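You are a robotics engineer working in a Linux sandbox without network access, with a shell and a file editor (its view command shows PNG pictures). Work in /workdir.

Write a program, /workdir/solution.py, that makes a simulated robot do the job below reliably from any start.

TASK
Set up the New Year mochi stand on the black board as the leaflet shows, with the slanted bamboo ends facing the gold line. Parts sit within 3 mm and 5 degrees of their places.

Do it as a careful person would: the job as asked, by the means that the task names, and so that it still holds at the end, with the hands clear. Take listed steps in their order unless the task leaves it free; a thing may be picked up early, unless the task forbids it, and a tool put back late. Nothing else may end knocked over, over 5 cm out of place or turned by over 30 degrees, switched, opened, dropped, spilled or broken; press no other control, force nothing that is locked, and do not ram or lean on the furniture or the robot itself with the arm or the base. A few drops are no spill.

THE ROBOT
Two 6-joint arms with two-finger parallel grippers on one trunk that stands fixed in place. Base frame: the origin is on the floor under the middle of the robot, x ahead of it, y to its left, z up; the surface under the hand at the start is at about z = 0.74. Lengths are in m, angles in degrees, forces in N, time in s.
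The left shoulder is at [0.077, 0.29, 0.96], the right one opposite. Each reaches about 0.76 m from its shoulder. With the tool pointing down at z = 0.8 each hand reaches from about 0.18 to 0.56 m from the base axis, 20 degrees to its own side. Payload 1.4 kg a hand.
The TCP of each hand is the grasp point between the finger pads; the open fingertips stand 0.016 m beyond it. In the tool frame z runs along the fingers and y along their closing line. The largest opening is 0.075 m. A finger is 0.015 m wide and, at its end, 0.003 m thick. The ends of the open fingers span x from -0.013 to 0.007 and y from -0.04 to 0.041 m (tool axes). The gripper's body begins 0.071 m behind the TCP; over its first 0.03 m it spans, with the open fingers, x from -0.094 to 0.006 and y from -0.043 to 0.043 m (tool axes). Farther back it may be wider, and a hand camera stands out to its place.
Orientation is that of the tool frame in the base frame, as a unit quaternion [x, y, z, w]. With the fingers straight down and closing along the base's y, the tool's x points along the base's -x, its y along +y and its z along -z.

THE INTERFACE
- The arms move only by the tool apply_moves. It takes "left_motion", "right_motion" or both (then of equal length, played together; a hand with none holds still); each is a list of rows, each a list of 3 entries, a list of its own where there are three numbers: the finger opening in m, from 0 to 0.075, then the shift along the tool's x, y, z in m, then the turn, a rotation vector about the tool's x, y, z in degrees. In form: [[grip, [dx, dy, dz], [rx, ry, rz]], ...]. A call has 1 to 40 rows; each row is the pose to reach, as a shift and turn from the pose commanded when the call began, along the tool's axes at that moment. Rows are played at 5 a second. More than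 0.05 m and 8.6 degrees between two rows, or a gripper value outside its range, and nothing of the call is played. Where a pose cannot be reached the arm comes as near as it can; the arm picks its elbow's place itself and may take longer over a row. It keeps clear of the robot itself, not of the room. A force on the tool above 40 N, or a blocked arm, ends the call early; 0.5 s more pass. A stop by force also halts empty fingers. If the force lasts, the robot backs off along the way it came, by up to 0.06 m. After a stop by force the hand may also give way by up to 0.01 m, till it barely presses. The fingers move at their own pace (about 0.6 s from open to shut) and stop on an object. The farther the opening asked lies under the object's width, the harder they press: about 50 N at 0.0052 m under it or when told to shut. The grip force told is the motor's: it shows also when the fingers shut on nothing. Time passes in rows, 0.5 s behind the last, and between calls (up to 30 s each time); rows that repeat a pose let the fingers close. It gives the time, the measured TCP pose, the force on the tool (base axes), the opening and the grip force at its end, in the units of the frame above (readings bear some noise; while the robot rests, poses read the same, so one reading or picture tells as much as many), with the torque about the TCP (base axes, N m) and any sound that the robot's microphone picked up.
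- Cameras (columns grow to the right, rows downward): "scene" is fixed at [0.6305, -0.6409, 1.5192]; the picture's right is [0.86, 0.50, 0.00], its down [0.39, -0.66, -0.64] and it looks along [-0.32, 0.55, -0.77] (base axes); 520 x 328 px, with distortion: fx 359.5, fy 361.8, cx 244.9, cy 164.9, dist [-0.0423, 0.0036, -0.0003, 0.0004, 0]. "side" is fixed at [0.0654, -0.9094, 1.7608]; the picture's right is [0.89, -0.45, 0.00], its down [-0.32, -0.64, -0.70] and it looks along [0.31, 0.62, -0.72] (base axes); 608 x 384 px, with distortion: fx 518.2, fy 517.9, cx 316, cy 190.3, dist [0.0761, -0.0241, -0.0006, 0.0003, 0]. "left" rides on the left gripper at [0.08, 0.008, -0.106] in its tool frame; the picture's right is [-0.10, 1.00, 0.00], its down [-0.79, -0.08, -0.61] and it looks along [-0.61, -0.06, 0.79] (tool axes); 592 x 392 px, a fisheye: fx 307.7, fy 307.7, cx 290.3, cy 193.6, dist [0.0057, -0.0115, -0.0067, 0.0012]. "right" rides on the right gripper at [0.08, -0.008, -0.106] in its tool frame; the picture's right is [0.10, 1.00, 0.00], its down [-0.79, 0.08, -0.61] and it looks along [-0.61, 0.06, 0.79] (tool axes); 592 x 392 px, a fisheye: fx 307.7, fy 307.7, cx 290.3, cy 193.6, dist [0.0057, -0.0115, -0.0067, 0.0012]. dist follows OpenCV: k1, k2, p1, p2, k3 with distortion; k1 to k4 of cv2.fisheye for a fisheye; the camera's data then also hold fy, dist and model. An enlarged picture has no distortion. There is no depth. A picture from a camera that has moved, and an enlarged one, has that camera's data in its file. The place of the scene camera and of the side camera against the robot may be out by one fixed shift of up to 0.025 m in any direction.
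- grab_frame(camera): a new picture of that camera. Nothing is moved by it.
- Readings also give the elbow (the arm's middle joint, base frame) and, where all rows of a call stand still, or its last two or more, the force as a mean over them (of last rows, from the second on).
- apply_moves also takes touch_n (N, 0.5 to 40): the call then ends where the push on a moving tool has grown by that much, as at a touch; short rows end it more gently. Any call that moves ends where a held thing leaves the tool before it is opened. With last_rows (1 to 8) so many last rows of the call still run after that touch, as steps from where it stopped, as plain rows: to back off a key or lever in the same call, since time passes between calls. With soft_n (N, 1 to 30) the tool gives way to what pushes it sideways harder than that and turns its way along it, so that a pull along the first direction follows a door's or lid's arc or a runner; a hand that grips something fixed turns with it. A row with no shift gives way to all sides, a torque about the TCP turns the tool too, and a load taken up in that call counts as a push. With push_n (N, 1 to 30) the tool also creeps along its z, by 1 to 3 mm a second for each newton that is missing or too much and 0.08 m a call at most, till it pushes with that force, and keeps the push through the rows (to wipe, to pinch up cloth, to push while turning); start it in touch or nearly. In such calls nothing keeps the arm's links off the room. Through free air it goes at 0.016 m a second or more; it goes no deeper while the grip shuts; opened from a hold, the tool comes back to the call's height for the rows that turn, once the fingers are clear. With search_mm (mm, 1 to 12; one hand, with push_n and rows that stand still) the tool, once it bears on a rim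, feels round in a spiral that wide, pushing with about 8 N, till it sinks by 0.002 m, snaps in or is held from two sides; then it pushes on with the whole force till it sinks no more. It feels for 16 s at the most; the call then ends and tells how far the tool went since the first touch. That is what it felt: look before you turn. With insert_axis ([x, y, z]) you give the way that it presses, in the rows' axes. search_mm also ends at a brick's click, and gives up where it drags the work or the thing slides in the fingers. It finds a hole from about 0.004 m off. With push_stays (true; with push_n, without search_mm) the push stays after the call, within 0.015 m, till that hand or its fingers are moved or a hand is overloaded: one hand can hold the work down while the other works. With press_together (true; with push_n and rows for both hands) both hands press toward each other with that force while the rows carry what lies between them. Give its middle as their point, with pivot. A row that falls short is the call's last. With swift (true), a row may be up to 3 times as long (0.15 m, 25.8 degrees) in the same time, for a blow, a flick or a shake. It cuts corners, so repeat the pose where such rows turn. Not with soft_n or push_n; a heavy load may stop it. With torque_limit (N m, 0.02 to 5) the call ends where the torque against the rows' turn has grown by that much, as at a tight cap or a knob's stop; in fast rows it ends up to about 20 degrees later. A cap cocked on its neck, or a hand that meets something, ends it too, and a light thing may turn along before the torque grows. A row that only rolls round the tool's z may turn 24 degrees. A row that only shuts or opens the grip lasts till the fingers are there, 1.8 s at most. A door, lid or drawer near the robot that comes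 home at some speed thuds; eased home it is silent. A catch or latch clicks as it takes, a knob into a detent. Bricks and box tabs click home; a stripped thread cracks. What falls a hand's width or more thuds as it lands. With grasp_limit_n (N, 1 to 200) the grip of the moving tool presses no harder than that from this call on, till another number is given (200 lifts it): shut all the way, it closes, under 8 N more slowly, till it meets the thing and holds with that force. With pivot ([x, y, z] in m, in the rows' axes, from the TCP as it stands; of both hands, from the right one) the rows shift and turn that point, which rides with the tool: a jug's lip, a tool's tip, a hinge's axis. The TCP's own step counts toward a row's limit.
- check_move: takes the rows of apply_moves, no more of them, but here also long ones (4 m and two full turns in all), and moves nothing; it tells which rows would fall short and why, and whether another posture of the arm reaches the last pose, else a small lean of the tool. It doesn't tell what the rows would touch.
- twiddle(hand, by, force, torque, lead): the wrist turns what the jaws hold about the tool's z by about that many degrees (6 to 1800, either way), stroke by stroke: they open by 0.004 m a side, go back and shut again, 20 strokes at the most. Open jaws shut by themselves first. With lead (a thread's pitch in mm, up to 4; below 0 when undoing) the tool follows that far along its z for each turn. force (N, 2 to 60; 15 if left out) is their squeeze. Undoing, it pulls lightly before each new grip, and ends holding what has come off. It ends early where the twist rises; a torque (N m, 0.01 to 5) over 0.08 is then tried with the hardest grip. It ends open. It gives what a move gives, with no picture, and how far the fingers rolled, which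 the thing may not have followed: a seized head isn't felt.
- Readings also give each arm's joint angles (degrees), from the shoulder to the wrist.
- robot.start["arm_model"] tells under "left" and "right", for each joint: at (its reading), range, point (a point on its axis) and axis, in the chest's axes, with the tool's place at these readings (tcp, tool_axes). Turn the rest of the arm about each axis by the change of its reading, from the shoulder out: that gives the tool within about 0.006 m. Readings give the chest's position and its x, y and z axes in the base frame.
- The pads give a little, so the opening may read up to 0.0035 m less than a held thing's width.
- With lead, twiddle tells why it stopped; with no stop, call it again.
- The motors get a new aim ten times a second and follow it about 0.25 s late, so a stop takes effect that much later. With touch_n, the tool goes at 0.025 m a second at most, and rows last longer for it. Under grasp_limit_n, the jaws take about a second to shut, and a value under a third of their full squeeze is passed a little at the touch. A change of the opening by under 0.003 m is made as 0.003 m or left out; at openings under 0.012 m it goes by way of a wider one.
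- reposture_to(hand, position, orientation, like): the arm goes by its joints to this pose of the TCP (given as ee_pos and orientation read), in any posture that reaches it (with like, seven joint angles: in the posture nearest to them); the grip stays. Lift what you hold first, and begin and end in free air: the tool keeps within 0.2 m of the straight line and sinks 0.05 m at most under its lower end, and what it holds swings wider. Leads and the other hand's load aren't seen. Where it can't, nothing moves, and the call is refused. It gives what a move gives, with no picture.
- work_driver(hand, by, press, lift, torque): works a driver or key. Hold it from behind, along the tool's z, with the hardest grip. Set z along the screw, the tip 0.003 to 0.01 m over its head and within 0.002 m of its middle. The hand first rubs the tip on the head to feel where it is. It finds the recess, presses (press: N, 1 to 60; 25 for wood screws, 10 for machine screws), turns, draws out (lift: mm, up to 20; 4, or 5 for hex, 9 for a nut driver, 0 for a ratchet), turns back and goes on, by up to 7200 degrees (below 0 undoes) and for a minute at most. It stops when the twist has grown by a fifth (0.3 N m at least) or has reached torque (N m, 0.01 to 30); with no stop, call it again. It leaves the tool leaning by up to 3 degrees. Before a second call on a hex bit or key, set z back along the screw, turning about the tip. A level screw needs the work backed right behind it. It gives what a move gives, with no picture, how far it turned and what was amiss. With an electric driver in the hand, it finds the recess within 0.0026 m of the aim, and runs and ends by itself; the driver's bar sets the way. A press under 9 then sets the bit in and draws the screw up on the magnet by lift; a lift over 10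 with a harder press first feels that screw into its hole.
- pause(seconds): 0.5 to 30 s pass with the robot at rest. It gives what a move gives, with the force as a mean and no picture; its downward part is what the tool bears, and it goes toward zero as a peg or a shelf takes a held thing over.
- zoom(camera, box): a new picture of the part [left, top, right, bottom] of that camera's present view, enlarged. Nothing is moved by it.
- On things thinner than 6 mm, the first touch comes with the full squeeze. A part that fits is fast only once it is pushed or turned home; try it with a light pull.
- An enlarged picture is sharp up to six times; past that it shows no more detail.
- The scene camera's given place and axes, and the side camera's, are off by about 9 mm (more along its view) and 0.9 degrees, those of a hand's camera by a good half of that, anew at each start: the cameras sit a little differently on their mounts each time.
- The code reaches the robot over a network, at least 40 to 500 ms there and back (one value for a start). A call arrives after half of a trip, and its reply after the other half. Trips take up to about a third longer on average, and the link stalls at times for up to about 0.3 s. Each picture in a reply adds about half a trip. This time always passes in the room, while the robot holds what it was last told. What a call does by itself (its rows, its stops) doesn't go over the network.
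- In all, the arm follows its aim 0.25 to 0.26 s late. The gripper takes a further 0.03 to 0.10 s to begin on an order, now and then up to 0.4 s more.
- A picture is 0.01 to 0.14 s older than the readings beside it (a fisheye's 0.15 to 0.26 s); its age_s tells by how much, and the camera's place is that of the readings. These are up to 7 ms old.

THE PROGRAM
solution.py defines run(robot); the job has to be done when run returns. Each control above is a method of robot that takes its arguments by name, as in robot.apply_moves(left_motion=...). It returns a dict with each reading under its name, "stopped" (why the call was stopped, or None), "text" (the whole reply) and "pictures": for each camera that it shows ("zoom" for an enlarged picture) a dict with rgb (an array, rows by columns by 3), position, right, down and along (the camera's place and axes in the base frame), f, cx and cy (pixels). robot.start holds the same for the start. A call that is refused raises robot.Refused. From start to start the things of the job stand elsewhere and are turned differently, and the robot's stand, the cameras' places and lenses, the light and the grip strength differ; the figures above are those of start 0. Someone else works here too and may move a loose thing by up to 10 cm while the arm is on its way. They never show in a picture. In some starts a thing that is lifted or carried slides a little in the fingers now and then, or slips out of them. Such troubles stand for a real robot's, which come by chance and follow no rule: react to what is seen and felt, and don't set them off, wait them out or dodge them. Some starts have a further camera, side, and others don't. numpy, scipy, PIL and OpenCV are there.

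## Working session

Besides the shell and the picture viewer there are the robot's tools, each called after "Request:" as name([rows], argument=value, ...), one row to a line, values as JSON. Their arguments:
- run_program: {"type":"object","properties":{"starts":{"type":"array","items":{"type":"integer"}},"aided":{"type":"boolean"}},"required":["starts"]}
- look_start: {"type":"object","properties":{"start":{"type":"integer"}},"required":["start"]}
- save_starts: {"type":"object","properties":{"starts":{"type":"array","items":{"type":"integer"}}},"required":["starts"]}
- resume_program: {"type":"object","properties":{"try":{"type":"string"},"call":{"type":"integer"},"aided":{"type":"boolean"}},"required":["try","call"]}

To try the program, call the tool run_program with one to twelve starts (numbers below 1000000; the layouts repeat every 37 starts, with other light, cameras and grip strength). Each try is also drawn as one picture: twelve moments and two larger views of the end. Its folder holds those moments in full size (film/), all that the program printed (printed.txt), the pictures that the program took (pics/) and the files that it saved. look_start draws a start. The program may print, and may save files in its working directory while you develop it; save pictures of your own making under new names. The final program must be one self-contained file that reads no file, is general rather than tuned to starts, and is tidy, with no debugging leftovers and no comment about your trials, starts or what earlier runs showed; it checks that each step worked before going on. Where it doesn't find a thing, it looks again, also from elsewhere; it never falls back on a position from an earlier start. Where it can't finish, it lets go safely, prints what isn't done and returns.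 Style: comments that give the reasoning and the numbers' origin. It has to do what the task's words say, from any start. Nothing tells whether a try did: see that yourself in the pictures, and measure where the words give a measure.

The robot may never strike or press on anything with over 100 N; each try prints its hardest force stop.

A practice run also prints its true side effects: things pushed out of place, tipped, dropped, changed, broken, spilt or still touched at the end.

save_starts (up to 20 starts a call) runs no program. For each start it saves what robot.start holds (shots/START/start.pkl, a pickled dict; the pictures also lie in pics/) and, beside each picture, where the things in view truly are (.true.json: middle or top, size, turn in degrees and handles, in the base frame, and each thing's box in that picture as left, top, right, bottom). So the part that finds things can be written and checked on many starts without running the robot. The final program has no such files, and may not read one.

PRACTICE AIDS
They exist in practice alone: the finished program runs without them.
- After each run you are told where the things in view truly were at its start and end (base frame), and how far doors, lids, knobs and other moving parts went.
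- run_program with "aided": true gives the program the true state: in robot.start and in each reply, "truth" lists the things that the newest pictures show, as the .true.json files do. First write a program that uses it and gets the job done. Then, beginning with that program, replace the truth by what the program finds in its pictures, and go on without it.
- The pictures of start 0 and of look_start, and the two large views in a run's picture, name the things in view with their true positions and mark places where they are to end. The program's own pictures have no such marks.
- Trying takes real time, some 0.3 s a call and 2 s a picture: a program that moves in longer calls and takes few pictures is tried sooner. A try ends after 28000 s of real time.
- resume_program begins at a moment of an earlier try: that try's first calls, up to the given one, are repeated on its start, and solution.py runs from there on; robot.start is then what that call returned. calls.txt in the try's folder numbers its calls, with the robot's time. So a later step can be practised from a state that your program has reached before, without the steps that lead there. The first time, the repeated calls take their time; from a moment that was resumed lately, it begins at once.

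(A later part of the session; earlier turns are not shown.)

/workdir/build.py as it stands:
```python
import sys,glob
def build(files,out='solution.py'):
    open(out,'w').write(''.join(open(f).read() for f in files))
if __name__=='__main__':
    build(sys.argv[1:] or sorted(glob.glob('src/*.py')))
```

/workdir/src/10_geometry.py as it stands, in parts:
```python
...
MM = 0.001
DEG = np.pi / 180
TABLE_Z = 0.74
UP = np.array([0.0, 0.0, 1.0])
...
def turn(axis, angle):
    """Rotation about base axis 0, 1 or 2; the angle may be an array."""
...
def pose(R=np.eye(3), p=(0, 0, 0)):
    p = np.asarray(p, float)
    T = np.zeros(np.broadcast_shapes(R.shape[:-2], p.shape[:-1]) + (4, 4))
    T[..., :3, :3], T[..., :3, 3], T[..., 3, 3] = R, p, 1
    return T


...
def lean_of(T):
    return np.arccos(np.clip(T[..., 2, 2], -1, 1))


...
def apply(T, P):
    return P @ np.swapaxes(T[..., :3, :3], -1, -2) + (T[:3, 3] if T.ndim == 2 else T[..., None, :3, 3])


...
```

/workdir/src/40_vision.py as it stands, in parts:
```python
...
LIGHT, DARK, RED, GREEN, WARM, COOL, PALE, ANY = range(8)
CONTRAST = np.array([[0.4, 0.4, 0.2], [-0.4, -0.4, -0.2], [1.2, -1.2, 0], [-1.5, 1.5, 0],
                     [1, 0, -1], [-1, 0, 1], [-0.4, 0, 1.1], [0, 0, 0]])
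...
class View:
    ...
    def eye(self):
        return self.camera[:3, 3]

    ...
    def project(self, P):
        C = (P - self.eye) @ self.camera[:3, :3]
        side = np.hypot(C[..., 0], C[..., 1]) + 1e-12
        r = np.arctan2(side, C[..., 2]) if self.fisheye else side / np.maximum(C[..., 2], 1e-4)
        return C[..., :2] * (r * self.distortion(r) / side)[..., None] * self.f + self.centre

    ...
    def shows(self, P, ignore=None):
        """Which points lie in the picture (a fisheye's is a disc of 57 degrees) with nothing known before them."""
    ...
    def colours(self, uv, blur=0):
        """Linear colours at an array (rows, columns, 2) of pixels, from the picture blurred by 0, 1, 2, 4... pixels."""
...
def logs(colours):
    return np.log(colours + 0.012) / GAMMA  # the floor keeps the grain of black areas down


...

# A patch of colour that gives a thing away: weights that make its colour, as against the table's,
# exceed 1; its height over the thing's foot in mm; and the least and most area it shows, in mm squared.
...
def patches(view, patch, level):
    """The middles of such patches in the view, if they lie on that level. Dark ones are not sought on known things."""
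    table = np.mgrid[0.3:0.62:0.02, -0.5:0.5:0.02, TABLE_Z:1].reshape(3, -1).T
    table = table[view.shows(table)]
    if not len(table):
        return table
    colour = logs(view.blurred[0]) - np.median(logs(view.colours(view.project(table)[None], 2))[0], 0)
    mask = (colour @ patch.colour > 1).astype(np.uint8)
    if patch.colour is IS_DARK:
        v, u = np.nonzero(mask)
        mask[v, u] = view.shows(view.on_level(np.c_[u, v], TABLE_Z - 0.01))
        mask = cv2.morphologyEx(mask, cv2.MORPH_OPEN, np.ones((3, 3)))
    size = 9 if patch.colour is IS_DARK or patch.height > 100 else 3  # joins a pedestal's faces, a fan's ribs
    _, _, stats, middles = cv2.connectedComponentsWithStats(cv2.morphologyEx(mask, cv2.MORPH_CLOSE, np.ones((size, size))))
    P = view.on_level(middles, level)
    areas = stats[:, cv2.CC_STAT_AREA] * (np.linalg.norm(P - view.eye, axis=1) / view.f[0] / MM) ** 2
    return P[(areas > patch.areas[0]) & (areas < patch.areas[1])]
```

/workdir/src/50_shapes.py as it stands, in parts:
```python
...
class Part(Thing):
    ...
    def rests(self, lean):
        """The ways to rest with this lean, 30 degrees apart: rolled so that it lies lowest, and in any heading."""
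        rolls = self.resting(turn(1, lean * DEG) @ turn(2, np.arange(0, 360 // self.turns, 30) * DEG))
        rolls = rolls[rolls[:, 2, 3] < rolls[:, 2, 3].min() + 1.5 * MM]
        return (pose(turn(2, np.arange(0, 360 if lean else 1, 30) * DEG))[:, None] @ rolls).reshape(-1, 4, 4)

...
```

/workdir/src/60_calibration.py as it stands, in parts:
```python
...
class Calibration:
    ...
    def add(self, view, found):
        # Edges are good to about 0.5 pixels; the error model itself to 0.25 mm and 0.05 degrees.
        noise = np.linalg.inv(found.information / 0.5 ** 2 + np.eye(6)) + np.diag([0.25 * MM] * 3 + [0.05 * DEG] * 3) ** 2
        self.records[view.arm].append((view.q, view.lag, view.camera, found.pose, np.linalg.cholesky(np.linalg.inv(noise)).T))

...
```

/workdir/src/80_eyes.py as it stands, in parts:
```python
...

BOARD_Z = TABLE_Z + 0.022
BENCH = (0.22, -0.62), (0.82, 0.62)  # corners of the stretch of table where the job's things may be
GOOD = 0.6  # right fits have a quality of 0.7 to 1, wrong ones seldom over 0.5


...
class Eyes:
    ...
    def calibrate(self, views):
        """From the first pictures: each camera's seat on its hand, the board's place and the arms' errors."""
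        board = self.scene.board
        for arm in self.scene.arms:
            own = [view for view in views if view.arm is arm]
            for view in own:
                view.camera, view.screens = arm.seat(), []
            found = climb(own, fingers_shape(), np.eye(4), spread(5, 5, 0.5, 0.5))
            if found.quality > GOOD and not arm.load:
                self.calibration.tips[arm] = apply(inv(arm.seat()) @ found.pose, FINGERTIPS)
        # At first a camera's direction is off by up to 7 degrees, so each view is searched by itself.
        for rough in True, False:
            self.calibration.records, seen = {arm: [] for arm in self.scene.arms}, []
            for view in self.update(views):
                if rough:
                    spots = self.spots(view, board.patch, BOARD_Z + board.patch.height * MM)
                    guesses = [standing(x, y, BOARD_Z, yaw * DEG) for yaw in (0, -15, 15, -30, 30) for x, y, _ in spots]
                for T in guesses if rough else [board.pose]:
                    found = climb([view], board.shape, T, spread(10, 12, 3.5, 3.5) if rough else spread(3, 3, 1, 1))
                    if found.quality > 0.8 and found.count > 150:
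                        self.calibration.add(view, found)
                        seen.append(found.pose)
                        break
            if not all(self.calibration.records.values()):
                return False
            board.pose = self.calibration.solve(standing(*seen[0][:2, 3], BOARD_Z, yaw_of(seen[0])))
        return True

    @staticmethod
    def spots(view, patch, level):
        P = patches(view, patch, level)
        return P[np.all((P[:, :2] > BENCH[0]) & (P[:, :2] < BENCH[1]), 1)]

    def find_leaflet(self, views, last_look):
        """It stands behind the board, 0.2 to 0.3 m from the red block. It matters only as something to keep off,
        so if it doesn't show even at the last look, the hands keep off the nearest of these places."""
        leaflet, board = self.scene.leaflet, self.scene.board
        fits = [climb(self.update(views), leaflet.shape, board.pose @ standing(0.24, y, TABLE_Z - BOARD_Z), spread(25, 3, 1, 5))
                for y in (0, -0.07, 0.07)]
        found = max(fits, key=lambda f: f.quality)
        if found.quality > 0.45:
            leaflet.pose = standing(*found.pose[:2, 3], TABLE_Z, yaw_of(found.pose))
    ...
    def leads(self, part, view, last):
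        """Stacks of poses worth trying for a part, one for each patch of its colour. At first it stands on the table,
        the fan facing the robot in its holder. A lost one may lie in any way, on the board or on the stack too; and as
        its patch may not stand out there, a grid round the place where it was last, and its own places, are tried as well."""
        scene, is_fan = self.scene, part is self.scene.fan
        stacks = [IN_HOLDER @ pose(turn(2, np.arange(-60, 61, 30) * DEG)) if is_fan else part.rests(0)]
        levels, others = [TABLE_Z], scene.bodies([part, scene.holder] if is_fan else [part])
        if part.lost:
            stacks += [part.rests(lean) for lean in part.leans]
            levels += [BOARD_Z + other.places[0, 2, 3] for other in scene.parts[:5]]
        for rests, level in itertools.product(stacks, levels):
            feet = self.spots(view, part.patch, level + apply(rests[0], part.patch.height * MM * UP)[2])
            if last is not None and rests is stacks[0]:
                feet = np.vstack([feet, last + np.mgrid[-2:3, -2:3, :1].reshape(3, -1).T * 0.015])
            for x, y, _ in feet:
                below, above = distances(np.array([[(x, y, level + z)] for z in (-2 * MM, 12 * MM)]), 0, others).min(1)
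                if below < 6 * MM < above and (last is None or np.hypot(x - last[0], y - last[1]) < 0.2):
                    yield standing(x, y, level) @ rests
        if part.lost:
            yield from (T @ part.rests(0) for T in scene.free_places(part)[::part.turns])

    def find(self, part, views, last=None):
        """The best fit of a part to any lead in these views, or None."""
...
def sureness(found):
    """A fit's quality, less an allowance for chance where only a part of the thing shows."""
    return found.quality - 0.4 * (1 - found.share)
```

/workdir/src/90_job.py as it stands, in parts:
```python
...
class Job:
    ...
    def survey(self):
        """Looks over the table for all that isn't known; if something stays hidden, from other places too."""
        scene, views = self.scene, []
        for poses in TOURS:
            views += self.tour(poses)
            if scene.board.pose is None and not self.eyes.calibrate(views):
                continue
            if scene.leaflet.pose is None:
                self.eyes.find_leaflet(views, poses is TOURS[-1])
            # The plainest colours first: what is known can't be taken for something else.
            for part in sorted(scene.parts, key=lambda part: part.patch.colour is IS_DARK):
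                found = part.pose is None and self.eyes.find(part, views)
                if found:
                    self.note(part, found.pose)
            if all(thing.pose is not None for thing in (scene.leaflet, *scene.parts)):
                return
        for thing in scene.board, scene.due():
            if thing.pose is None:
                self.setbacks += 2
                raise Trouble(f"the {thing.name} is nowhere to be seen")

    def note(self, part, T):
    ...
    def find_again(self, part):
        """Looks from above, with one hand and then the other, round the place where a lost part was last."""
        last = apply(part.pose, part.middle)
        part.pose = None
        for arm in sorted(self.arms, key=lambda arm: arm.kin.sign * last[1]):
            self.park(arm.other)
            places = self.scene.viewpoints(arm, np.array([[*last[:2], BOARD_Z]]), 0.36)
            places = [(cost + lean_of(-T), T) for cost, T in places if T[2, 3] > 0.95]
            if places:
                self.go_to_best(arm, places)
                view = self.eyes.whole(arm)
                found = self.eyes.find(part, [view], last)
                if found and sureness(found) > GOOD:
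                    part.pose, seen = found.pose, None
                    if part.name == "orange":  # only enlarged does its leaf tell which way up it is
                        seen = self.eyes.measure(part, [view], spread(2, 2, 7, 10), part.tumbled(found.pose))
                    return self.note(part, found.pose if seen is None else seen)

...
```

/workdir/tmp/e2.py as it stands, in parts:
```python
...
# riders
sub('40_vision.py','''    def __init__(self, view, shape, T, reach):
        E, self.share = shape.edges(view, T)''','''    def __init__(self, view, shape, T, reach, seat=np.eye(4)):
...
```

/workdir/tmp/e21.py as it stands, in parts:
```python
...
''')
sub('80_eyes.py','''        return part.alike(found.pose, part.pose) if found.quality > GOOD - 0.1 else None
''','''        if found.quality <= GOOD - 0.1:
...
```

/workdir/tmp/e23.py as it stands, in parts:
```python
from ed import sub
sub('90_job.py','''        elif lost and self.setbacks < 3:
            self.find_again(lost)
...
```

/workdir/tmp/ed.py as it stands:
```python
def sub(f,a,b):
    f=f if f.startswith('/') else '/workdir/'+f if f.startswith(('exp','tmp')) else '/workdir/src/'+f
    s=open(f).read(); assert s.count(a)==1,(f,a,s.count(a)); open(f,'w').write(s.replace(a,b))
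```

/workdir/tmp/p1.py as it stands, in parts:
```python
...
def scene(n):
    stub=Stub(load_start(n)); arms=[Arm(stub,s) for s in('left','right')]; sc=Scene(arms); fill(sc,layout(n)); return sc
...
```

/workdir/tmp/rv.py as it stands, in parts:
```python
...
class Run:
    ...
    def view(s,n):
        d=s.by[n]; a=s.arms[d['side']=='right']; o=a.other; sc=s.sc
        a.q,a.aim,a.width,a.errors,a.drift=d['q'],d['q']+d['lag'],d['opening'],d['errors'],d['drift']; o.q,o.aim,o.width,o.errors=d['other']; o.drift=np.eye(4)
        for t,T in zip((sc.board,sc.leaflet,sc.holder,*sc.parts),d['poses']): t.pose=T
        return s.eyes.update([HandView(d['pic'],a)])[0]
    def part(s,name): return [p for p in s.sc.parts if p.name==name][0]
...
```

```bash
cd /workdir; export PYTHONPATH=$PYTHONPATH:/workdir/tmp; cp -r src bak/src_ctx15; cat > tmp/e1.py <<'EOF'
from ed import sub
sub('40_vision.py', '''    return P[(areas > patch.areas[0]) & (areas < patch.areas[1])]
''', '''    return P[(areas > patch.areas[0]) & (areas < patch.areas[1])]


def square_rims(view, half, level):
    """The middles of the three clearest thin pale squares of this half width on that level, in any heading.
    The picture is laid flat on the level, and a square counts as much as its faintest side."""
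    cell = 2 * MM
    grid = np.mgrid[BENCH[0][0]:BENCH[1][0]:cell, BENCH[0][1]:BENCH[1][1]:cell, level:level + cell].T[0]
    light = (logs(view.colours(view.project(grid))) @ CONTRAST[LIGHT]).astype(np.float32)
    ridge = cv2.morphologyEx(light, cv2.MORPH_TOPHAT, np.ones((5, 5)))
    ridge = cv2.dilate(ridge / (ridge + 0.15), np.ones((2, 2)))
    sides, centre = [], int(1.5 * half / cell)
    for heading in np.arange(0, 360, 7.5) * DEG:
        line = np.linspace((half, -half), (half, half), 30) @ turn(2, heading)[:2, :2] / cell
        kernel = np.zeros((2 * centre + 1,) * 2, np.float32)
        np.add.at(kernel, tuple(np.rint(line).astype(int).T + centre), 1 / 30)
        sides.append(cv2.filter2D(ridge, -1, kernel))
    score = np.reshape(sides, (4, -1, *ridge.shape)).min(0).max(0)
    peaks = (score == cv2.dilate(score, np.ones((15, 15)))) & (score > 0.2)
    P = grid[peaks][np.argsort(-score[peaks])]
    return P[view.shows(P)][:3]
''')
sub('80_eyes.py', '''BOARD_Z = TABLE_Z + 0.022
BENCH = (0.22, -0.62), (0.82, 0.62)  # corners of the stretch of table where the job's things may be
''', '''BOARD_Z = TABLE_Z + 0.022
''')
sub('40_vision.py', '''# A patch of colour that gives''', '''BENCH = (0.22, -0.62), (0.82, 0.62)  # corners of the stretch of table where the job's things may be

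# A patch of colour that gives''')
sub('40_vision.py', '''    return P[(areas > patch.areas[0]) & (areas < patch.areas[1])]
''', '''    on_bench = np.all((P[:, :2] > BENCH[0]) & (P[:, :2] < BENCH[1]), 1)
    return P[on_bench & (areas > patch.areas[0]) & (areas < patch.areas[1])]
''')
sub('80_eyes.py', '''    @staticmethod
    def spots(view, patch, level):
        P = patches(view, patch, level)
        return P[np.all((P[:, :2] > BENCH[0]) & (P[:, :2] < BENCH[1]), 1)]

''', '')
sub('80_eyes.py', 'spots = self.spots(view, board.patch,', 'spots = patches(view, board.patch,')
sub('80_eyes.py', '''            feet = self.spots(view, part.patch, level + apply(rests[0], part.patch.height * MM * UP)[2])
''', '''            feet = patches(view, part.patch, level + apply(rests[0], part.patch.height * MM * UP)[2])
            if part is scene.parts[0] and rests is stacks[0]:  # the pedestal's dark patch may run into a shadow or the floor
                feet = np.vstack([feet, square_rims(view, 26 * MM, level + part.box[:, 2].max())])
''')
EOF
python3 tmp/e1.py; grep -n "spots(" src/*.py | head; cat tmp/dev.py; python3 build.py src/*.py exp/hook.py; cat > tmp/j1.py <<'EOF'
from rv import *
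import glob
np.set_printoptions(precision=2,suppress=True,linewidth=200)
t0=time.time(); nv=0
for d in sorted(glob.glob('runs/03[378]_start*')+glob.glob('runs/040_*'))[::2]+['runs/024_start6','runs/040_start154']:
    R=Run(d[5:]); first=[v['n'] for v in R.V][:9]
    ref=R.by[[v['n'] for v in R.V if v['poses'][3] is not None][0]]
    res=[]
    for n in first[:8]:
        dd=R.by[n]; dd['poses']=list(ref['poses']); T=dd['poses'][3]; dd['poses'][3]=None; dd['drift']=np.eye(4)
        dd['errors']=ref['errors'] if dd['side']==ref['side'] else ref['other'][3]
        dd['other']=dd['other'][:3]+(ref['other'][3] if dd['side']==ref['side'] else ref['errors'],)
        v=R.view(n); p=R.part('pedestal')
        if v.shows(apply(T,p.box)+.003*UP).mean()<.7 : continue
        P=square_rims(v,26*MM,TABLE_Z+p.box[:,2].max()); nv+=1
        hit=np.linalg.norm(P[:,:2]-T[:2,3],axis=1)<.012
        res.append('%d/%d:%.0f'%(hit.argmax()+1,len(P),1000*np.linalg.norm(P[hit.argmax(),:2]-T[:2,3])) if hit.any() else '-/%d'%len(P))
    print(d[5:],T[:2,3],' '.join(res))
print((time.time()-t0)/nv)
EOF
python3 tmp/j1.py
```

```text
src/70_planning.py:199:    def free_spots(self, part, rest=np.eye(4)):
src/70_planning.py:277:                moves += self.relays(part, firsts, self.free_spots(part), seconds)
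src/70_planning.py:288:        moves = self.relays(part, firsts, self.free_spots(part)) if part is not self.fan else []
src/70_planning.py:294:        return self.relays(part, firsts, self.free_spots(part, part.resting(part.pose[:3, :3])), seconds)
src/70_planning.py:313:        spots = (self.holder.pose @ IN_HOLDER)[None] if to_holder else self.free_spots(part)
033_start11 [0.37 0.41] 1/3:2 2/3:2 2/3:2 2/3:4
033_start14 [ 0.31 -0.1 ] 1/3:2 1/3:2 1/3:2 1/3:3
033_start17 [0.54 0.36] -/3 -/3 2/3:1 1/3:1 -/3 -/3
033_start6 [0.67 0.28] -/3 1/3:2 1/3:4 -/3 -/3 -/3 -/3
037_start148 [0.49 0.24] 1/3:2 1/3:1 1/3:1 1/3:4 2/3:4 1/3:4
037_start150 [0.41 0.22] 1/3:3 1/3:2 1/3:2 1/3:2 1/3:2
037_start152 [0.34 0.11] 1/3:3 1/3:1 1/3:2 1/3:2
037_start156 [0.32 0.11] 1/3:0 1/3:3 1/3:3
038_start155 [0.45 0.33] 1/3:2 1/3:1 1/3:1 -/3 -/3
038_start159 [0.38 0.41] 1/3:2 1/3:2 1/3:3 1/3:3
038_start161 [0.31 0.28] 1/3:1 1/3:3 3/3:1
038_start164 [0.55 0.34] -/3 1/3:1 1/3:1 1/3:1 3/3:1 2/3:4
040_start154 [0.67 0.28] -/3 1/3:2 1/3:2 -/3 -/3 -/3 -/3
040_start162 [ 0.31 -0.1 ] 1/3:3 1/3:3 2/3:2 1/3:2
040_start166 [0.39 0.17] 1/3:4 1/3:2 1/3:2 1/3:2
040_start187 [0.41 0.22] 1/3:2 1/3:2 1/3:2 -/3 -/3
024_start6 [0.67 0.28] -/3 1/3:3 1/3:3 -/3 -/3 -/3 -/3
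040_start154 [0.67 0.28] -/3 1/3:2 1/3:2 -/3 -/3 -/3 -/3
0.5576280185154506cat: tmp/dev.py: No such file or directory
```

```bash
cd /workdir; export PYTHONPATH=$PYTHONPATH:/workdir/tmp; cat > tmp/j2.py <<'EOF'
from rv import *
np.set_printoptions(precision=3,suppress=True,linewidth=200)
R=Run('040_start162')
print([ (v['n'],v['side'][0], v['poses'][3] is None) for v in R.V])
for n in [v['n'] for v in R.V if v['poses'][3] is None and v['poses'][0] is not None][:16]:
    v=R.view(n); p=R.part('pedestal'); p.lost=True; p.pose=None
    t=time.time(); f=R.eyes.find(p,[v]); 
    print(n, None if f is None else (f.pose[:3,3], round(f.quality,2), round(sureness(f),2), round(lean_of(f.pose)/DEG)), round(time.time()-t,1))
print([t for t in R.V[-1]['truth'] if 'pedestal' in t['name']])
EOF
python3 tmp/j2.py; grep -n "pedestal" runs/040_start162/log.txt | cut -c1-200 | head -20
```

```text
[(5, 'l', True), (7, 'l', True), (9, 'l', True), (11, 'l', True), (14, 'r', True), (16, 'r', True), (18, 'r', True), (20, 'r', True), (22, 'r', False), (23, 'r', False), (26, 'r', True), (29, 'l', True), (31, 'l', True), (33, 'l', True), (35, 'l', True), (37, 'l', True), (40, 'r', True), (42, 'r', True), (44, 'r', True), (46, 'r', True), (49, 'l', True), (51, 'l', True), (53, 'l', True), (55, 'l', True), (58, 'r', True), (60, 'r', True), (62, 'r', True), (64, 'r', True), (67, 'l', True), (69, 'l', True), (71, 'l', True), (73, 'l', True), (76, 'r', True), (78, 'r', True), (80, 'r', True), (82, 'r', True), (85, 'l', True), (87, 'l', True), (89, 'l', True), (91, 'l', True), (94, 'r', True), (96, 'r', True), (98, 'r', True), (100, 'r', True)]
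26 (array([ 0.284, -0.04 ,  0.74 ]), np.float64(0.97), np.float64(0.96), 0) 4.5
29 (array([ 0.282, -0.044,  0.74 ]), np.float64(0.73), np.float64(0.73), 6) 5.5
31 None 3.9
33 None 4.8
35 None 5.2
37 (array([ 0.285, -0.04 ,  0.74 ]), np.float64(0.93), np.float64(0.93), 0) 5.1
40 None 5.7
42 None 6.0
44 None 5.6
46 (array([ 0.283, -0.038,  0.739]), np.float64(0.94), np.float64(0.94), 3) 4.4
49 (array([ 0.283, -0.04 ,  0.74 ]), np.float64(0.97), np.float64(0.93), 1) 5.0
51 None 4.9
53 (array([ 0.286, -0.034,  0.74 ]), np.float64(0.94), np.float64(0.82), 0) 5.2
55 (array([ 0.284, -0.043,  0.74 ]), np.float64(0.96), np.float64(0.96), 0) 4.3
58 (array([ 0.283, -0.041,  0.74 ]), np.float64(0.97), np.float64(0.89), 0) 5.3
60 None 5.7
[{'name': 'wooden pedestal', 'centre': [0.295, -0.042, 0.764], 'size': [0.056, 0.056, 0.048], 'yaw': -130.0, 'tilt': 0, 'foot_top_z': [0.74, 0.788]}]
9:  find pedestal 8 q0.98 n286 (0.311 -0.097 50) est-truth -0.5 -0.5 z0.1 yaw -0.5 lean 0.2/0
10:PLAN pedestal @20 t39 right cost 0.2 19/42  > 19/56 goal [0.0, 0.0, 0.0] 
11:  measure pedestal @23 t51 q0.10 n286 NONE
12:TROUBLE @23 t51 the pedestal isn't where it was
13:  find pedestal 1 none
14:  find pedestal 1 none
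15:  find pedestal 8 none
16:  find pedestal 16 none
17:TROUBLE @64 t183 the pedestal is nowhere to be seen
18:  find pedestal 8 none
19:  find pedestal 16 none
20:TROUBLE @100 t315 the pedestal is nowhere to be seen
```

```bash
cd /workdir; export PYTHONPATH=$PYTHONPATH:/workdir/tmp; cat > tmp/e2.py <<'EOF'
from ed import sub
sub('90_job.py', '''                if found:
                    self.note(part, found.pose)
''', '''                if found and part.lost and part.name == "orange":  # a closer look has to tell which way up it is
                    part.pose, self.setbacks = found.pose, self.setbacks + 1
                elif found:
                    self.note(part, found.pose)
''')
sub('90_job.py', '''            places = [(cost + lean_of(-T), T) for cost, T in places if T[2, 3] > 0.95]
''', '''            places = [(cost + lean_of(-T) + 20 * max(0.95 - T[2, 3], 0), T) for cost, T in places]
''')
EOF
python3 tmp/e2.py; python3 build.py src/*.py exp/hook.py; cut -c1-220 runs/040_start165/log.txt | tail -32; cat tmp/p1.py | head -30; cat src/30_arm.py
```

```text
  nudge [-0.4 -0.3 -3.0 | -0.5 -0.2 0.5]
  SEATED [-0.4 -0.3 0.0 | -0.5 -0.2 0.5]
  grip @114 t242 57.0 -> 56.7 mm 0.1 N
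  board True q0.97 n106 seen [-0.1 0.2 0.1 | -0.0 -0.0 -0.0] drift [-0.5 -0.2 0.6 | -0.3 0.2 0.1]
  measure small mochi @117 t245 q0.89 n108 [-0.6 -0.7 -0.0 | 1.7 -1.8 -0.0] est-truth -1.6 -0.6 z0.8 yaw 0.0 lean 2.5/0
  MISPLACED small mochi 0.58
PLAN orange @117 t245 right cost 0.8 40/34  > 40/66 goal [-0.0, -0.0, 94.0] 
  measure orange @120 t252 q0.00 n136 NONE
TROUBLE @120 t252 the orange isn't where it was
  find orange 8 q0.98 n112 (0.640 -0.270 116) est-truth -2.6 -0.2 z20.2 yaw 151.3 lean 113.9/0
TROUBLE @139 t294 no grip takes the orange toward its place
TROUBLE @139 t294 no grip takes the orange toward its place
TROUBLE @139 t294 no grip takes the orange toward its place
TROUBLE @139 t294 no grip takes the orange toward its place
TROUBLE @139 t294 no grip takes the orange toward its place
TROUBLE @139 t294 no grip takes the orange toward its place
TROUBLE @139 t294 no grip takes the orange toward its place
TROUBLE @139 t294 no grip takes the orange toward its place
  find orange 8 q1.00 n109 (0.638 -0.276 143) est-truth -2.4 -0.7 z19.7 yaw 178.0 lean 112.7/0
TROUBLE @157 t364 no grip takes the orange toward its place
TROUBLE @157 t364 no grip takes the orange toward its place
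TROUBLE @157 t364 no grip takes the orange toward its place
TROUBLE @157 t364 no grip takes the orange toward its place
TROUBLE @157 t364 no grip takes the orange toward its place
TROUBLE @157 t364 no grip takes the orange toward its place
TROUBLE @157 t364 no grip takes the orange toward its place
TROUBLE @157 t364 no grip takes the orange toward its place
TROUBLE @157 t364 no grip takes the orange toward its place
TROUBLE @157 t364 no grip takes the orange toward its place
TROUBLE @157 t364 no grip takes the orange toward its place
TROUBLE @157 t364 no grip takes the orange toward its place
END @158 t399 cpu 184
import sys; sys.path.insert(0,'tmp')
from dev import *
from lay import layout
NAME={'wooden pedestal':('pedestal',0),'offering dish':('dish',0),'large round mochi':('large mochi',0),'small round mochi':('small mochi',0),'little orange':('orange',90),'paper fan':('fan',90),'bamboo posy':('posy',90)}
def fill(sc,L):
    for t in L:
        c=t['centre']
        if t['name'] in NAME:
            n,d=NAME[t['name']]; p=[p for p in sc.parts if p.name==n and p.pose is None][0]; p.pose=standing(*c[:2],t['foot_top_z'][0],(t['yaw']+d)*DEG)
        if t['name']=='lacquer board': sc.board.pose=standing(c[0]-.006,c[1],.762)
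        if t['name']=='stone holder': sc.holder.pose=standing(*c[:2],.74,(t['yaw']+90)*DEG)
        if t['name']=='mochi stand leaflet': sc.leaflet.pose=standing(*c[:2],.74,(t['yaw']+90)*DEG)
def scene(n):
    stub=Stub(load_start(n)); arms=[Arm(stub,s) for s in('left','right')]; sc=Scene(arms); fill(sc,layout(n)); return sc
def desc(arm,T):
    q=arm.joints_for(T); z=T[:3,2]; return '%d°/%d'%(np.arccos(-z[2])/DEG,arm.room(q)/DEG)
if __name__=='__main__':
  for n in map(int,sys.argv[1:]):
    sc=scene(n); out=[]; t0=time.time()
    if sc.leaflet.pose is None: sc.leaflet.pose=standing(sc.board.pose[0,3]+.215,sc.board.pose[1,3]+(.07 if n in(16,18) else 0),.74)
    for p in sc.parts:
        for k in range(3):
            try: m=sc.plan(p)
            except Trouble as e: out.append(p.name+' FAIL'); p.pose=sc.free_places(p)[0]; break
            direct=m.goal[2,3]>.7405 and m.taker is None
            out.append('%s%s %s %.1f %s>%s'%(p.name[:3],'' if direct else '*',m.arm.side[0],m.cost,desc(m.arm,p.pose@m.grip),desc(m.arm,m.goal@m.grip)))
            p.pose=m.goal
            if m.taker:
                p.pose=sc.free_places(p)[0]; out[-1]+=' (%s %.2f %.2f %.2f %d; %s>%s)'%(m.taker.arm.side[0],*m.goal[:3,3],yaw_of(m.goal)/DEG,desc(m.taker.arm,m.goal@m.taker.grip),desc(m.taker.arm,p.pose@m.taker.grip))
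            if direct or m.taker: break


# The arm's errors, with what is known of them beforehand (mean, spread). They were identified by
# watching the board from many postures. The offsets and the camera's seat change at every start.
OFFSET, GIVE, BACKLASH, SEAT, STAND = (slice(n, n + 6) for n in range(0, 30, 6))
ERROR_MEAN = np.r_[np.zeros(6),
                   np.array([0, -0.04, -0.015, -0.19, -0.3, -0.12]) * DEG,   # per N m on the joint
                   np.array([-0.19, -0.05, 0, 0, -0.07, -0.06]) * DEG,
                   np.zeros(6),
                   np.array([0, 0, 0, 0, -1.0 * DEG, 0])]
ERROR_SPREAD = np.r_[np.array([0.5, 0.6, 0.6, 2.5, 2.5, 2.5]) * DEG,
                     np.array([0.02, 0.02, 0.02, 0.1, 0.1, 0.1]) * DEG,
                     np.full(6, 0.07 * DEG),
                     [5 * MM] * 3, [0.5 * DEG] * 3,
                     [2 * MM] * 3, [0.3 * DEG] * 3]
STIFFNESS = np.array([80.0, 80, 80, 10, 10, 10])  # N m per radian of lag, from the force readings
OPEN = 0.075
SOFT_STEP = 5 * MM  # more than the fingers' least step of 3 mm and their play


def camera_seat(sign):
    """The hand camera in the tool frame, as the task gives it; columns: right, down, along."""
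    axes = np.array([[0.0978 * sign, -0.7867, -0.6096], [0.9952, 0.0775 * sign, 0.0596 * sign], [0, -0.6125, 0.7905]])
    return pose(Rotation.from_matrix(axes).as_matrix(), (0.08, -0.008 * sign, -0.106))


class Arm:
    """Moves one arm in true joint angles, making up for its friction and for the errors of its readings."""

    def __init__(self, robot, side):
        self.robot, self.side, self.other = robot, side, None
        self.kin = Kinematics(robot.start, side)
        self.errors = ERROR_MEAN.copy()
        self.drift = np.eye(4)  # what the calibration leaves over in the present posture, as a look at the board tells
        self.grip = OPEN
        self.load, self.span, self.closed_to = None, None, None  # a held part, its width in the grip, and the reading of that
        self.hold, self.first_hold = None, None  # its pose in the tool frame, now and as it was taken
        self.read(robot.start)
        self.aim, self.way, self.astray = self.q.copy(), np.zeros(6), True

    def read(self, reply):
        side = self.side
        self.reported = pose(Rotation.from_quat(reply[side + "_orientation"]).as_matrix(), reply[side + "_ee_pos"])
        self.width = reply[side + "_gripper_width"]
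        # Joint readings are rounded to 0.1 degrees; the tool's place, read to 0.1 mm, refines them.
        q = np.array(reply[side + "_joint angles"])[JOINTS] * DEG
        weight = 1 / np.array([1e-4] * 3 + [6e-4] * 3)
        J = np.vstack([self.kin.jacobian(q, self.reported[:3, 3]) * weight[:, None], np.eye(6) / 5e-4])
        miss = np.r_[offset(self.reported, self.kin.forward(q)) * weight, np.zeros(6)]
        self.q = q + np.linalg.lstsq(J, miss, rcond=None)[0]

    # The error model. Errors may be a stack, for the calibration's derivatives.

    def slack(self, q, lag, errors):
        """True minus read joint angles: the gears give, and take up their play, with the torque they carry."""
        torque = STIFFNESS * lag - self.kin.weight_torque(q)
        return (errors[..., OFFSET] + errors[..., GIVE] * torque
                + errors[..., BACKLASH] * np.tanh(torque / (0.002 * STIFFNESS)))

    def stand(self, errors):
        return nudged(pose(p=self.kin.base), errors[..., STAND]) @ pose(p=-self.kin.base)

    def seat(self, errors=None):
        return nudged(camera_seat(self.kin.sign), (self.errors if errors is None else errors)[..., SEAT])

    def joints(self):
        return self.q + self.slack(self.q, self.aim - self.q, self.errors)

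    def tool(self, joints=None):
        return self.drift @ self.stand(self.errors) @ self.kin.forward(self.joints() if joints is None else joints)

    def joints_for(self, T):
        return self.kin.inverse(inv(self.drift @ self.stand(self.errors)) @ T)

    def room(self, joints):
        return self.kin.room(joints - self.errors[OFFSET])

    def lag(self, q, way):
        """How far a joint that turns this way comes to rest behind its aim; measured, about 0.25 degrees scatter."""
        load = np.abs(self.kin.weight_torque(q))
        band = np.array([0.48, 0.4, 0.9, 0.55, 0.52, 0.8]) + np.array([0, 0.12, 0, 0.5, 2.6, 0]) * load
        return (np.array([0, -0.32, -0.1, -0.2, 0, 0]) + way * band) * DEG

    def aim_for(self, joints, way):
        lag = self.lag(joints, way)
        return joints - self.slack(joints, lag, self.errors) + lag

    # Motion

    def reposture(self, T):
        """A move to an absolute pose, after which the aim is known again."""
        self.aim = self.aim_for(self.joints_for(T), 0)
        T = self.kin.forward(self.aim)
        self.read(self.robot.reposture_to(hand=self.side, position=T[:3, 3].tolist(),
                                          orientation=Rotation.from_matrix(T[:3, :3]).as_quat().tolist(),
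                                          like=np.insert(self.aim / DEG, 2, 0).tolist()))
        self.way, self.astray = np.zeros(6), False

    def play(self, aims, **options):
        """Sends joint aims as rows, split to keep within a row's limits. Returns why it was stopped, if it was."""
        rows = [self.aim]
        for aim in aims:
            step = offset(self.kin.forward(aim), self.kin.forward(rows[-1]))
            parts = int(max(np.linalg.norm(step[:3]) / 0.046, np.linalg.norm(step[3:]) / (8 * DEG))) + 1
            rows += list(np.linspace(rows[-1], aim, parts + 1)[1:])
        for first in range(1, len(rows), 40):
            steps = inv(self.kin.forward(self.aim)) @ self.kin.forward(np.array(rows[first:first + 40]))
            motion = [[float(self.grip), T[:3, 3].tolist(), (rotv(T[:3, :3]) / DEG).tolist()] for T in steps]
            reply = self.robot.apply_moves(**{self.side + "_motion": motion}, **options)
            self.aim = rows[first:first + 40][-1]
            stopped = reply["stopped"] or ("short by" in reply["text"] and "a row fell short")
            for arm in self, self.other:
                arm.read(reply)
                if stopped:  # that resets the commands of both arms
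                    arm.aim, arm.way, arm.astray = arm.q.copy(), np.zeros(6), "now the measured one" not in stopped
            if stopped:
                return stopped
        return None

    def follow(self, path, rest=0):
        """Runs through true joint angles, each aim led by the lag; a joint with nothing to do is left alone."""
        if self.room(np.asarray(path)).min() < -3 * DEG:
            raise Trouble("the way leads out of the arm's reach")
        at, aim, aims = self.joints(), self.aim, []
        start, way = at, self.way
        surplus = aim - self.aim_for(at, way)  # the friction here beyond the model; it fades within a few degrees
        for goal in path:
            turns = np.abs(goal - at) > 0.04 * DEG
            surplus = np.where(turns & (np.sign(goal - at) != way), 0, surplus)
            way, at = np.where(turns, np.sign(goal - at), way), np.where(turns, goal, at)
            aim = np.where(turns, self.aim_for(goal, way) + surplus * np.exp(-np.abs(at - start) / (3 * DEG)), aim)
            aims.append(np.clip(aim, self.kin.low + 0.1 * DEG, self.kin.high - 0.1 * DEG))
        self.way = way
        return self.play(aims + aims[-1:] * rest)

    def travel(self, corners, speed, rest=3):
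        """Goes through joint angles, from the first, easing in and out."""
        gone = np.r_[0, np.cumsum(np.abs(np.diff(corners, axis=0) * (1, 1, 1, 0.7, 0.7, 0.7)).max(1))]
        along = gone[-1] * eased(int(gone[-1] / speed * 5) + 2)
        return self.follow(np.array([np.interp(along, gone, angles) for angles in np.transpose(corners)]).T, rest)

    def straight(self, A, B, speed):
        """Joint angles along the straight way from A to B, five a second. A stretched arm turns its joints
        far for a short way; a joint's turn counts as the arc of a 0.2 m lever."""
        step = offset(B, A)
        length = max(np.linalg.norm(step[:3]), 0.2 * np.abs(self.joints_for(B) - self.joints_for(A)).max())
        return self.joints_for(nudged(A, eased(int(length / speed * 5) + 2)[:, None] * step))

    def line(self, T, speed):
        return self.follow(self.straight(self.tool(), T, speed), rest=2)

    def bearing(self, joints, depth):
        """The lead of the joints that presses the load's foot straight down, as hard as an aim that much lower.
        With an aim that is merely lower the soft wrist gives way, and a long part skids off by two thirds of the depth."""
        rise = self.kin.jacobian(joints, (self.kin.forward(joints) @ self.hold)[:3, 3])[2]
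        return -depth * rise / STIFFNESS / np.sum(rise ** 2 / STIFFNESS)

    def press(self, T, depth):
        path = self.straight(self.tool(), T, 0.01)
        return self.follow(np.vstack([path, path[-1] + self.bearing(path[-1], depth) * eased(2)[:, None]]), rest=2)

    def stir(self, T):
        """Bears down with a newton or two in shrinking circles round T: a part that has caught on its mouth finds the way in."""
        left = np.linspace(1, 0, 21)[:, None]
        path = self.joints_for(shifted(T, 3 * MM * np.sqrt(left) * turn(2, 5 * np.pi * left[:, 0])[:, 0]))
        return self.follow(path + self.bearing(path[-1], 8 * MM), rest=2)

    def nudge(self, goal, point, tolerance):
        """One small correction of the tool, judged at a point of it. Every joint that moves adds its scatter,
        twice as much if it has to reverse, so the set of joints that promises the least error is taken."""
        at, tool = self.joints(), self.tool()
        miss = offset(goal @ pose(p=point), tool @ pose(p=point)) / tolerance
        J = self.kin.jacobian(at, apply(self.kin.forward(at), point)) / tolerance[:, None]
        best, least = None, np.inf
        for chosen in itertools.product((0, 1), repeat=6):
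            if any(chosen):
                step = np.linalg.lstsq(J * chosen, miss, rcond=None)[0]
                scatter = chosen * np.where(np.sign(step) == self.way, 0.12, 0.24) * DEG * (1, 1.5, 1.5, 1, 1, 1)
                cost = np.sum((miss - J @ step) ** 2) + np.sum((J * scatter) ** 2)
                if cost < least:
                    best, least = step, cost
        return self.follow([at + best], rest=3)

    def settle(self, goal, point, tolerance, tries=6):
        """Corrects until the point is within the tolerances (three shifts, three turns) of its goal."""
        for _ in range(tries):
            if np.all(np.abs(offset(goal @ pose(p=point), self.tool() @ pose(p=point))) < tolerance):
                break
            self.nudge(goal, point, tolerance)

    def approach(self, T):
        """A straight move whose last 25 mm are slow: that lands within a millimetre, where a fast one overshoots by two."""
        start = self.tool()
        slow = nudged(T, offset(start, T) * min(1, 0.025 / np.linalg.norm(start[:3, 3] - T[:3, 3])))
        return self.follow(np.vstack([self.straight(start, slow, 0.06), self.straight(slow, T, 0.012)]), rest=2)

    def feels_load(self):
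        """Empty fingers shut all the way; the thinnest part reads 2 mm."""
        return self.width > 1.2 * MM

    def relax(self):
        """Stops pressing, so that the hand doesn't start forward and drag its load as the fingers open."""
        self.way = np.zeros(6)
        return self.play([self.aim_for(self.joints(), self.way)] * 3)

    def set_grip(self, opening, rows=2, **options):
        self.grip = opening
        return self.play([self.aim] * rows, **options)

    def follow_load(self, **options):
        """Lets the fingers close till they rest on their load, or on each other. On a soft one they are sent
        only a step ahead at a time; no mochi is narrower than 20 mm."""
        for _ in range(15):
            before = self.width
            self.set_grip(before - SOFT_STEP if self.grip and before > 0.02 else 0, **options)
            if abs(self.width - before) < 0.5 * MM:
                break


def eased(rows):
    share = np.linspace(0, 1, rows + 1)[1:]
    return (share + share ** 2 * (3 - 2 * share)) / 2
```

```bash
cd /workdir; cat build.py; cat src/10_geometry.py src/20_kinematics.py src/60_calibration.py; awk 'length>130{print FILENAME": "FNR": "length}' src/*.py; awk 'length>120' src/*.py | wc -l
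```

```text
import sys,glob
def build(files,out='solution.py'):
    open(out,'w').write(''.join(open(f).read() for f in files))
if __name__=='__main__':
    build(sys.argv[1:] or sorted(glob.glob('src/*.py')))
import collections
import contextlib
import itertools

import cv2
import numpy as np
from scipy.spatial import ConvexHull
from scipy.spatial.transform import Rotation

MM = 0.001
DEG = np.pi / 180
TABLE_Z = 0.74
UP = np.array([0.0, 0.0, 1.0])
FAR = 0.04  # distances beyond this don't matter


class Trouble(Exception):
    """A step did not work; the text says what was seen or felt."""


class NoGrip(Trouble):
    """Every grip is out of reach, or something is in its way."""


class Lost(Trouble):
    """A part has to be looked for."""

    def __init__(self, part, how):
        super().__init__(f"the {part.name} {how}")
        self.part = part


# ---------------------------------------------------------------- poses and solids

def unit(v):
    return v / np.maximum(np.linalg.norm(v, axis=-1, keepdims=True), 1e-12)


def wrap(angle, period=2 * np.pi):
    return (angle + period / 2) % period - period / 2


def rotm(v):
    return Rotation.from_rotvec(v).as_matrix()


def rotv(R):
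    return Rotation.from_matrix(R).as_rotvec()


def turn(axis, angle):
    """Rotation about base axis 0, 1 or 2; the angle may be an array."""
    angle = np.asarray(angle, float)
    R = np.zeros(angle.shape + (3, 3))
    i, j = (axis + 1) % 3, (axis + 2) % 3
    R[..., axis, axis] = 1
    R[..., i, i] = R[..., j, j] = np.cos(angle)
    R[..., j, i] = np.sin(angle)
    R[..., i, j] = -R[..., j, i]
    return R


def pose(R=np.eye(3), p=(0, 0, 0)):
    p = np.asarray(p, float)
    T = np.zeros(np.broadcast_shapes(R.shape[:-2], p.shape[:-1]) + (4, 4))
    T[..., :3, :3], T[..., :3, 3], T[..., 3, 3] = R, p, 1
    return T


def standing(x, y, z, yaw=0.0):
    return pose(turn(2, yaw), (x, y, z))


def yaw_of(T):
    return np.arctan2(T[..., 1, 0] - T[..., 0, 1], T[..., 0, 0] + T[..., 1, 1])


def lean_of(T):
    return np.arccos(np.clip(T[..., 2, 2], -1, 1))


def inv(T):
    return np.linalg.inv(T)


def apply(T, P):
    return P @ np.swapaxes(T[..., :3, :3], -1, -2) + (T[:3, 3] if T.ndim == 2 else T[..., None, :3, 3])


def shifted(T, d):
    return pose(T[..., :3, :3], T[..., :3, 3] + d)


def nudged(T, d):
    """T moved by d[:3] and turned about its own origin by d[3:], both in the outer frame's axes."""
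    return pose(rotm(d[..., 3:]) @ T[..., :3, :3], T[..., :3, 3] + d[..., :3])


def offset(A, B):
    """The nudge that takes pose B to pose A."""
    R = A[..., :3, :3] @ np.swapaxes(B[..., :3, :3], -1, -2)
    v = rotv(R.reshape(-1, 3, 3)).reshape(R.shape[:-1])
    return np.concatenate([A[..., :3, 3] - B[..., :3, 3], v], -1)


def near(A, B, mm, degrees):
    d = offset(A, B)
    return np.linalg.norm(d[:3]) < mm * MM and np.linalg.norm(d[3:]) < degrees * DEG


class Solid:
    """A convex body, kept as its bounding planes, for lines of sight and for clearance."""

    def __init__(self, points):
        hull = ConvexHull(np.asarray(points, float))
        self.points, self.faces = hull.points, hull.simplices
        self.face_planes, self.neighbours = hull.equations, hull.neighbors
        self.planes = hull.equations[np.unique(hull.equations.round(5), axis=0, return_index=True)[1]]
        self.low, self.high = self.points.min(0), self.points.max(0)

    def distance(self, P):
        """A lower bound of the distance to the body, negative inside."""
        beyond = np.linalg.norm(np.maximum(np.maximum(self.low - P, P - self.high), 0), axis=-1)
        planes = (P @ self.planes[:, :3].T + self.planes[:, 3]).max(-1)
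        return np.where(beyond > 0, np.maximum(planes, beyond), planes)

    def hides(self, eye, P, grow):
        """Which sight lines from eye to P pass through the body, grown by that much."""
        middle, radius = (self.low + self.high) / 2 - eye, np.linalg.norm(self.high - self.low) / 2 + 2 * abs(grow)
        hidden = (unit(P - eye) @ middle) ** 2 > middle @ middle - radius ** 2  # only lines through its bounding ball can
        if hidden.any():
            a = self.planes[:, :3] @ eye + self.planes[:, 3] - grow
            b = (P[hidden] - eye) @ self.planes[:, :3].T
            t = -a / np.where(np.abs(b) < 1e-12, 1e-12, b)
            hidden[hidden] = np.where(b <= -1e-12, t, 0).max(1, initial=0) < np.where(b > -1e-12, t, 1).min(1, initial=1)
        return hidden

    def outline(self, eye):
        """The edges between faces that turn toward the eye and faces that don't: ends and outward directions."""
        front = self.face_planes[:, :3] @ eye + self.face_planes[:, 3] > 0
        face, corner = np.nonzero(front[:, None] & ~front[self.neighbours])
        outward = unit(self.face_planes[face, :3] + self.face_planes[self.neighbours[face, corner], :3])
        return self.points[self.faces[face, (corner + 1) % 3]], self.points[self.faces[face, (corner + 2) % 3]], outward

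    def surface(self, step):
        """Points spread over the surface, about one step apart."""
        found = []
        for a, b, c in self.points[self.faces]:
            n = int(np.ceil(max(np.linalg.norm(a - b), np.linalg.norm(b - c), np.linalg.norm(a - c)) / step * 1.5))
            i, j = np.triu_indices(n + 1)
            found.append((np.outer(i, a) + np.outer(j - i, b) + np.outer(n - j, c)) / n)
        found = np.vstack(found)
        keep = np.unique(np.floor(found / step), axis=0, return_index=True)[1]
        return np.vstack([self.points[np.unique(self.faces)], found[keep]])


def cuboid(x, y, z):
    """A box from its three spans in mm."""
    return Solid(MM * np.array([(a, b, c) for a in x for b in y for c in z]))


def lathe(profile, centre=(0, 0), sides=12):
    """A round body about an upright axis, from (radius, height) pairs in mm."""
    angles = np.arange(sides) * 2 * np.pi / sides
    return Solid(MM * np.array([(centre[0] + r * np.cos(a), centre[1] + r * np.sin(a), z)
                                for r, z in profile for a in angles]))


def distances(points, needs, bodies):
    """For stacks of points that each need some room: the least distance to the table and to each body."""
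    x, y, z = (np.ascontiguousarray(c).ravel() for c in np.moveaxis(points, -1, 0))
    needs, count = np.broadcast_to(needs, points.shape[:-1]).ravel(), points.shape[-2]
    found = np.full((len(x) // count, len(bodies) + 1), FAR)
    found[:, 0] = np.minimum((z - TABLE_Z - needs).reshape(-1, count).min(1), FAR)
    for column, (T, solids) in enumerate(bodies, 1):
        corners = apply(T, np.vstack([solid.points for solid in solids]))
        low, high = corners.min(0) - FAR - needs.max(), corners.max(0) + FAR + needs.max()
        near = np.nonzero((y > low[1]) & (y < high[1]) & (z < high[2]) & (x > low[0]) & (x < high[0]))[0]
        local = apply(inv(T), np.c_[x[near], y[near], z[near]])
        for solid in solids:
            close = np.all(np.maximum(solid.low - local, local - solid.high) < (FAR + needs[near])[:, None], 1)
            np.minimum.at(found[:, column], near[close] // count, solid.distance(local[close]) - needs[near[close]])
    return found.reshape(points.shape[:-2] + (-1,))

# ---------------------------------------------------------------- the arm's kinematics and its errors

# Link lengths, worked out from robot.start["arm_model"].
SHOULDER_OUT, UPPER_ARM, FOREARM, WRIST_DROP = 0.020, 0.264, np.array([0.245, 0, 0.060]), 0.074
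WRIST_TO_TCP = np.array([0.044, 0, 0.1663])
JOINTS = [0, 1, 3, 4, 5, 6]  # the third of the seven readings is a dummy
FINGERS_DOWN = np.diag([-1.0, 1.0, -1.0])


class Kinematics:
    """Closed-form kinematics of one arm; every method takes stacks of joint vectors or poses."""

    def __init__(self, start, side):
        model = start["arm_model"][side]
        self.sign = 1 if side == "right" else -1
        self.base = np.array([*model["point"][0][:2], model["point"][1][2] + start["chest position"][2]])
        self.low, self.high = np.array(model["range"])[JOINTS].T * DEG

    def links(self, q):
        """The tool's pose, a point on each joint's axis, and the axes."""
        q1, q2, q3, q4, q5, q6 = np.moveaxis(q, -1, 0)
        plane = turn(2, self.sign * q1)
        pitched = plane @ turn(1, q2 + q3 + q4 - np.pi)
        shoulder = self.base + SHOULDER_OUT * plane[..., 0]
        elbow = shoulder + UPPER_ARM * (plane @ turn(1, q2))[..., 2]
        wrist = elbow + plane @ turn(1, q2 + q3 - np.pi / 2) @ FOREARM
        hand = wrist - WRIST_DROP * pitched[..., 2]
        R = pitched @ turn(0, self.sign * (np.pi / 2 - q5)) @ turn(2, -self.sign * q6) @ FINGERS_DOWN
        points = np.stack([shoulder * 0 + self.base, shoulder, elbow, wrist, hand, hand], -2)
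        axes = np.stack([self.sign * plane[..., 2], plane[..., 1], plane[..., 1], plane[..., 1],
                         -self.sign * pitched[..., 0], self.sign * R[..., 2]], -2)
        return pose(R, hand + R @ WRIST_TO_TCP), points, axes

    def forward(self, q):
        return self.links(q)[0]

    def jacobian(self, q, point):
        _, points, axes = self.links(q)
        return np.vstack([np.cross(axes, point - points).T, axes.T])

    def inverse(self, T):
        """Joint angles, elbow up; beyond reach the arm comes out straight, outside its range."""
        R = T[..., :3, :3]
        hand = T[..., :3, 3] - R @ WRIST_TO_TCP - self.base
        swing = np.arctan2(hand[..., 1], hand[..., 0])
        L = turn(2, -swing) @ R @ FINGERS_DOWN
        pitch = np.arctan2(L[..., 0, 2], L[..., 2, 2])
        side = -np.arcsin(np.clip(L[..., 1, 2], -1, 1))
        roll = np.arctan2(L[..., 1, 0], L[..., 1, 1])
        out = np.hypot(hand[..., 0], hand[..., 1]) - SHOULDER_OUT + WRIST_DROP * np.sin(pitch)
        high = hand[..., 2] + WRIST_DROP * np.cos(pitch)
        fore = np.linalg.norm(FOREARM)
        bend = np.arccos(np.clip((out ** 2 + high ** 2 - UPPER_ARM ** 2 - fore ** 2) / (2 * UPPER_ARM * fore), -1, 1))
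        q2 = np.arctan2(out, high) - np.arctan2(fore * np.sin(bend), UPPER_ARM + fore * np.cos(bend))
        q3 = bend + np.arctan2(FOREARM[2], FOREARM[0])
        q3 = np.where(bend > 0, q3, -1.0)
        return np.stack([self.sign * swing, q2, q3, pitch + np.pi - q2 - q3,
                         np.pi / 2 - self.sign * side, -self.sign * roll], -1)

    def room(self, q):
        """Least angle left to a joint's end, or to the straight elbow (14 degrees), where the arm is singular."""
        return np.minimum(np.minimum(q - self.low, self.high - q).min(-1), q[..., 2] - 20 * DEG)

    def weight_torque(self, q):
        """Torque of gravity at each joint, from rough link masses in kg; only its trend matters."""
        T, points, axes = self.links(q)
        middles = [(points[..., i, :] + points[..., i + 1, :]) / 2 for i in (1, 2, 3)]
        masses = zip((1.5, 1.0, 0.45, 0.4, 0.8), middles + [points[..., 5, :], T[..., :3, :] @ [-0.038, 0, -0.1, 1]])
        torque = np.zeros(np.shape(q))
        for n, (mass, centre) in enumerate(masses, 2):
            arms = centre[..., None, :] - points[..., :n, :]
            torque[..., :n] += (np.cross(arms, -9.81 * mass * UP) * axes[..., :n, :]).sum(-1)
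        return torque



# ---------------------------------------------------------------- calibration

FINGERTIPS = np.array([0, 0, 0.012])


class Calibration:
    """Finds both arms' errors and the board's place together, from pictures of the board and of the fingers."""

    def __init__(self, arms):
        self.arms = arms
        self.records = {arm: [] for arm in arms}
        self.tips = {}

    def add(self, view, found):
        # Edges are good to about 0.5 pixels; the error model itself to 0.25 mm and 0.05 degrees.
        noise = np.linalg.inv(found.information / 0.5 ** 2 + np.eye(6)) + np.diag([0.25 * MM] * 3 + [0.05 * DEG] * 3) ** 2
        self.records[view.arm].append((view.q, view.lag, view.camera, found.pose, np.linalg.cholesky(np.linalg.inv(noise)).T))

    def misfit(self, arm, errors, board):
        """Weighted differences between what the arm saw and what it should have; errors and board are stacks."""
        parts = [(errors - ERROR_MEAN) / ERROR_SPREAD]
        seat = arm.seat(errors)
        if arm in self.tips:
            parts.append((apply(seat, self.tips[arm][None])[:, 0] - FINGERTIPS) / (0.3 * MM))
        if self.records[arm]:
            q, lag, assumed, seen, weights = map(np.array, zip(*self.records[arm]))
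            cameras = arm.stand(errors)[:, None] @ arm.kin.forward(q + arm.slack(q, lag, errors[:, None])) @ seat[:, None]
            miss = np.einsum("nij,knj->kni", weights, offset(assumed @ inv(cameras) @ board[:, None], seen))
            parts.append(miss.reshape(len(errors), -1))
        return np.hstack(parts)

    def solve(self, board):
        """Updates the arms' errors and returns the board's pose."""
        x = np.r_[self.arms[0].errors, self.arms[1].errors, board[:2, 3], yaw_of(board)]
        scale = np.r_[ERROR_SPREAD, ERROR_SPREAD, 0.01, 0.01, 0.05]
        for _ in range(4):
            X = x + np.vstack([np.zeros(len(x)), np.diag(scale) * 1e-3])
            boards = pose(turn(2, X[:, -1]), np.c_[X[:, -3:-1], np.full(len(X), board[2, 3])])
            R = np.hstack([self.misfit(arm, errors, boards) for arm, errors in zip(self.arms, np.split(X[:, :-3], 2, 1))])
            x = x - scale * np.linalg.lstsq((R[1:] - R[0]).T * 1e3, R[0], rcond=None)[0]
        self.arms[0].errors, self.arms[1].errors = np.split(x[:-3], 2)
        return standing(x[-3], x[-2], board[2, 3], x[-1])
src/50_shapes.py: 194: 131
src/70_planning.py: 145: 140
src/70_planning.py: 186: 133
src/70_planning.py: 197: 132
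src/70_planning.py: 361: 139
src/90_job.py: 32: 132
62
```

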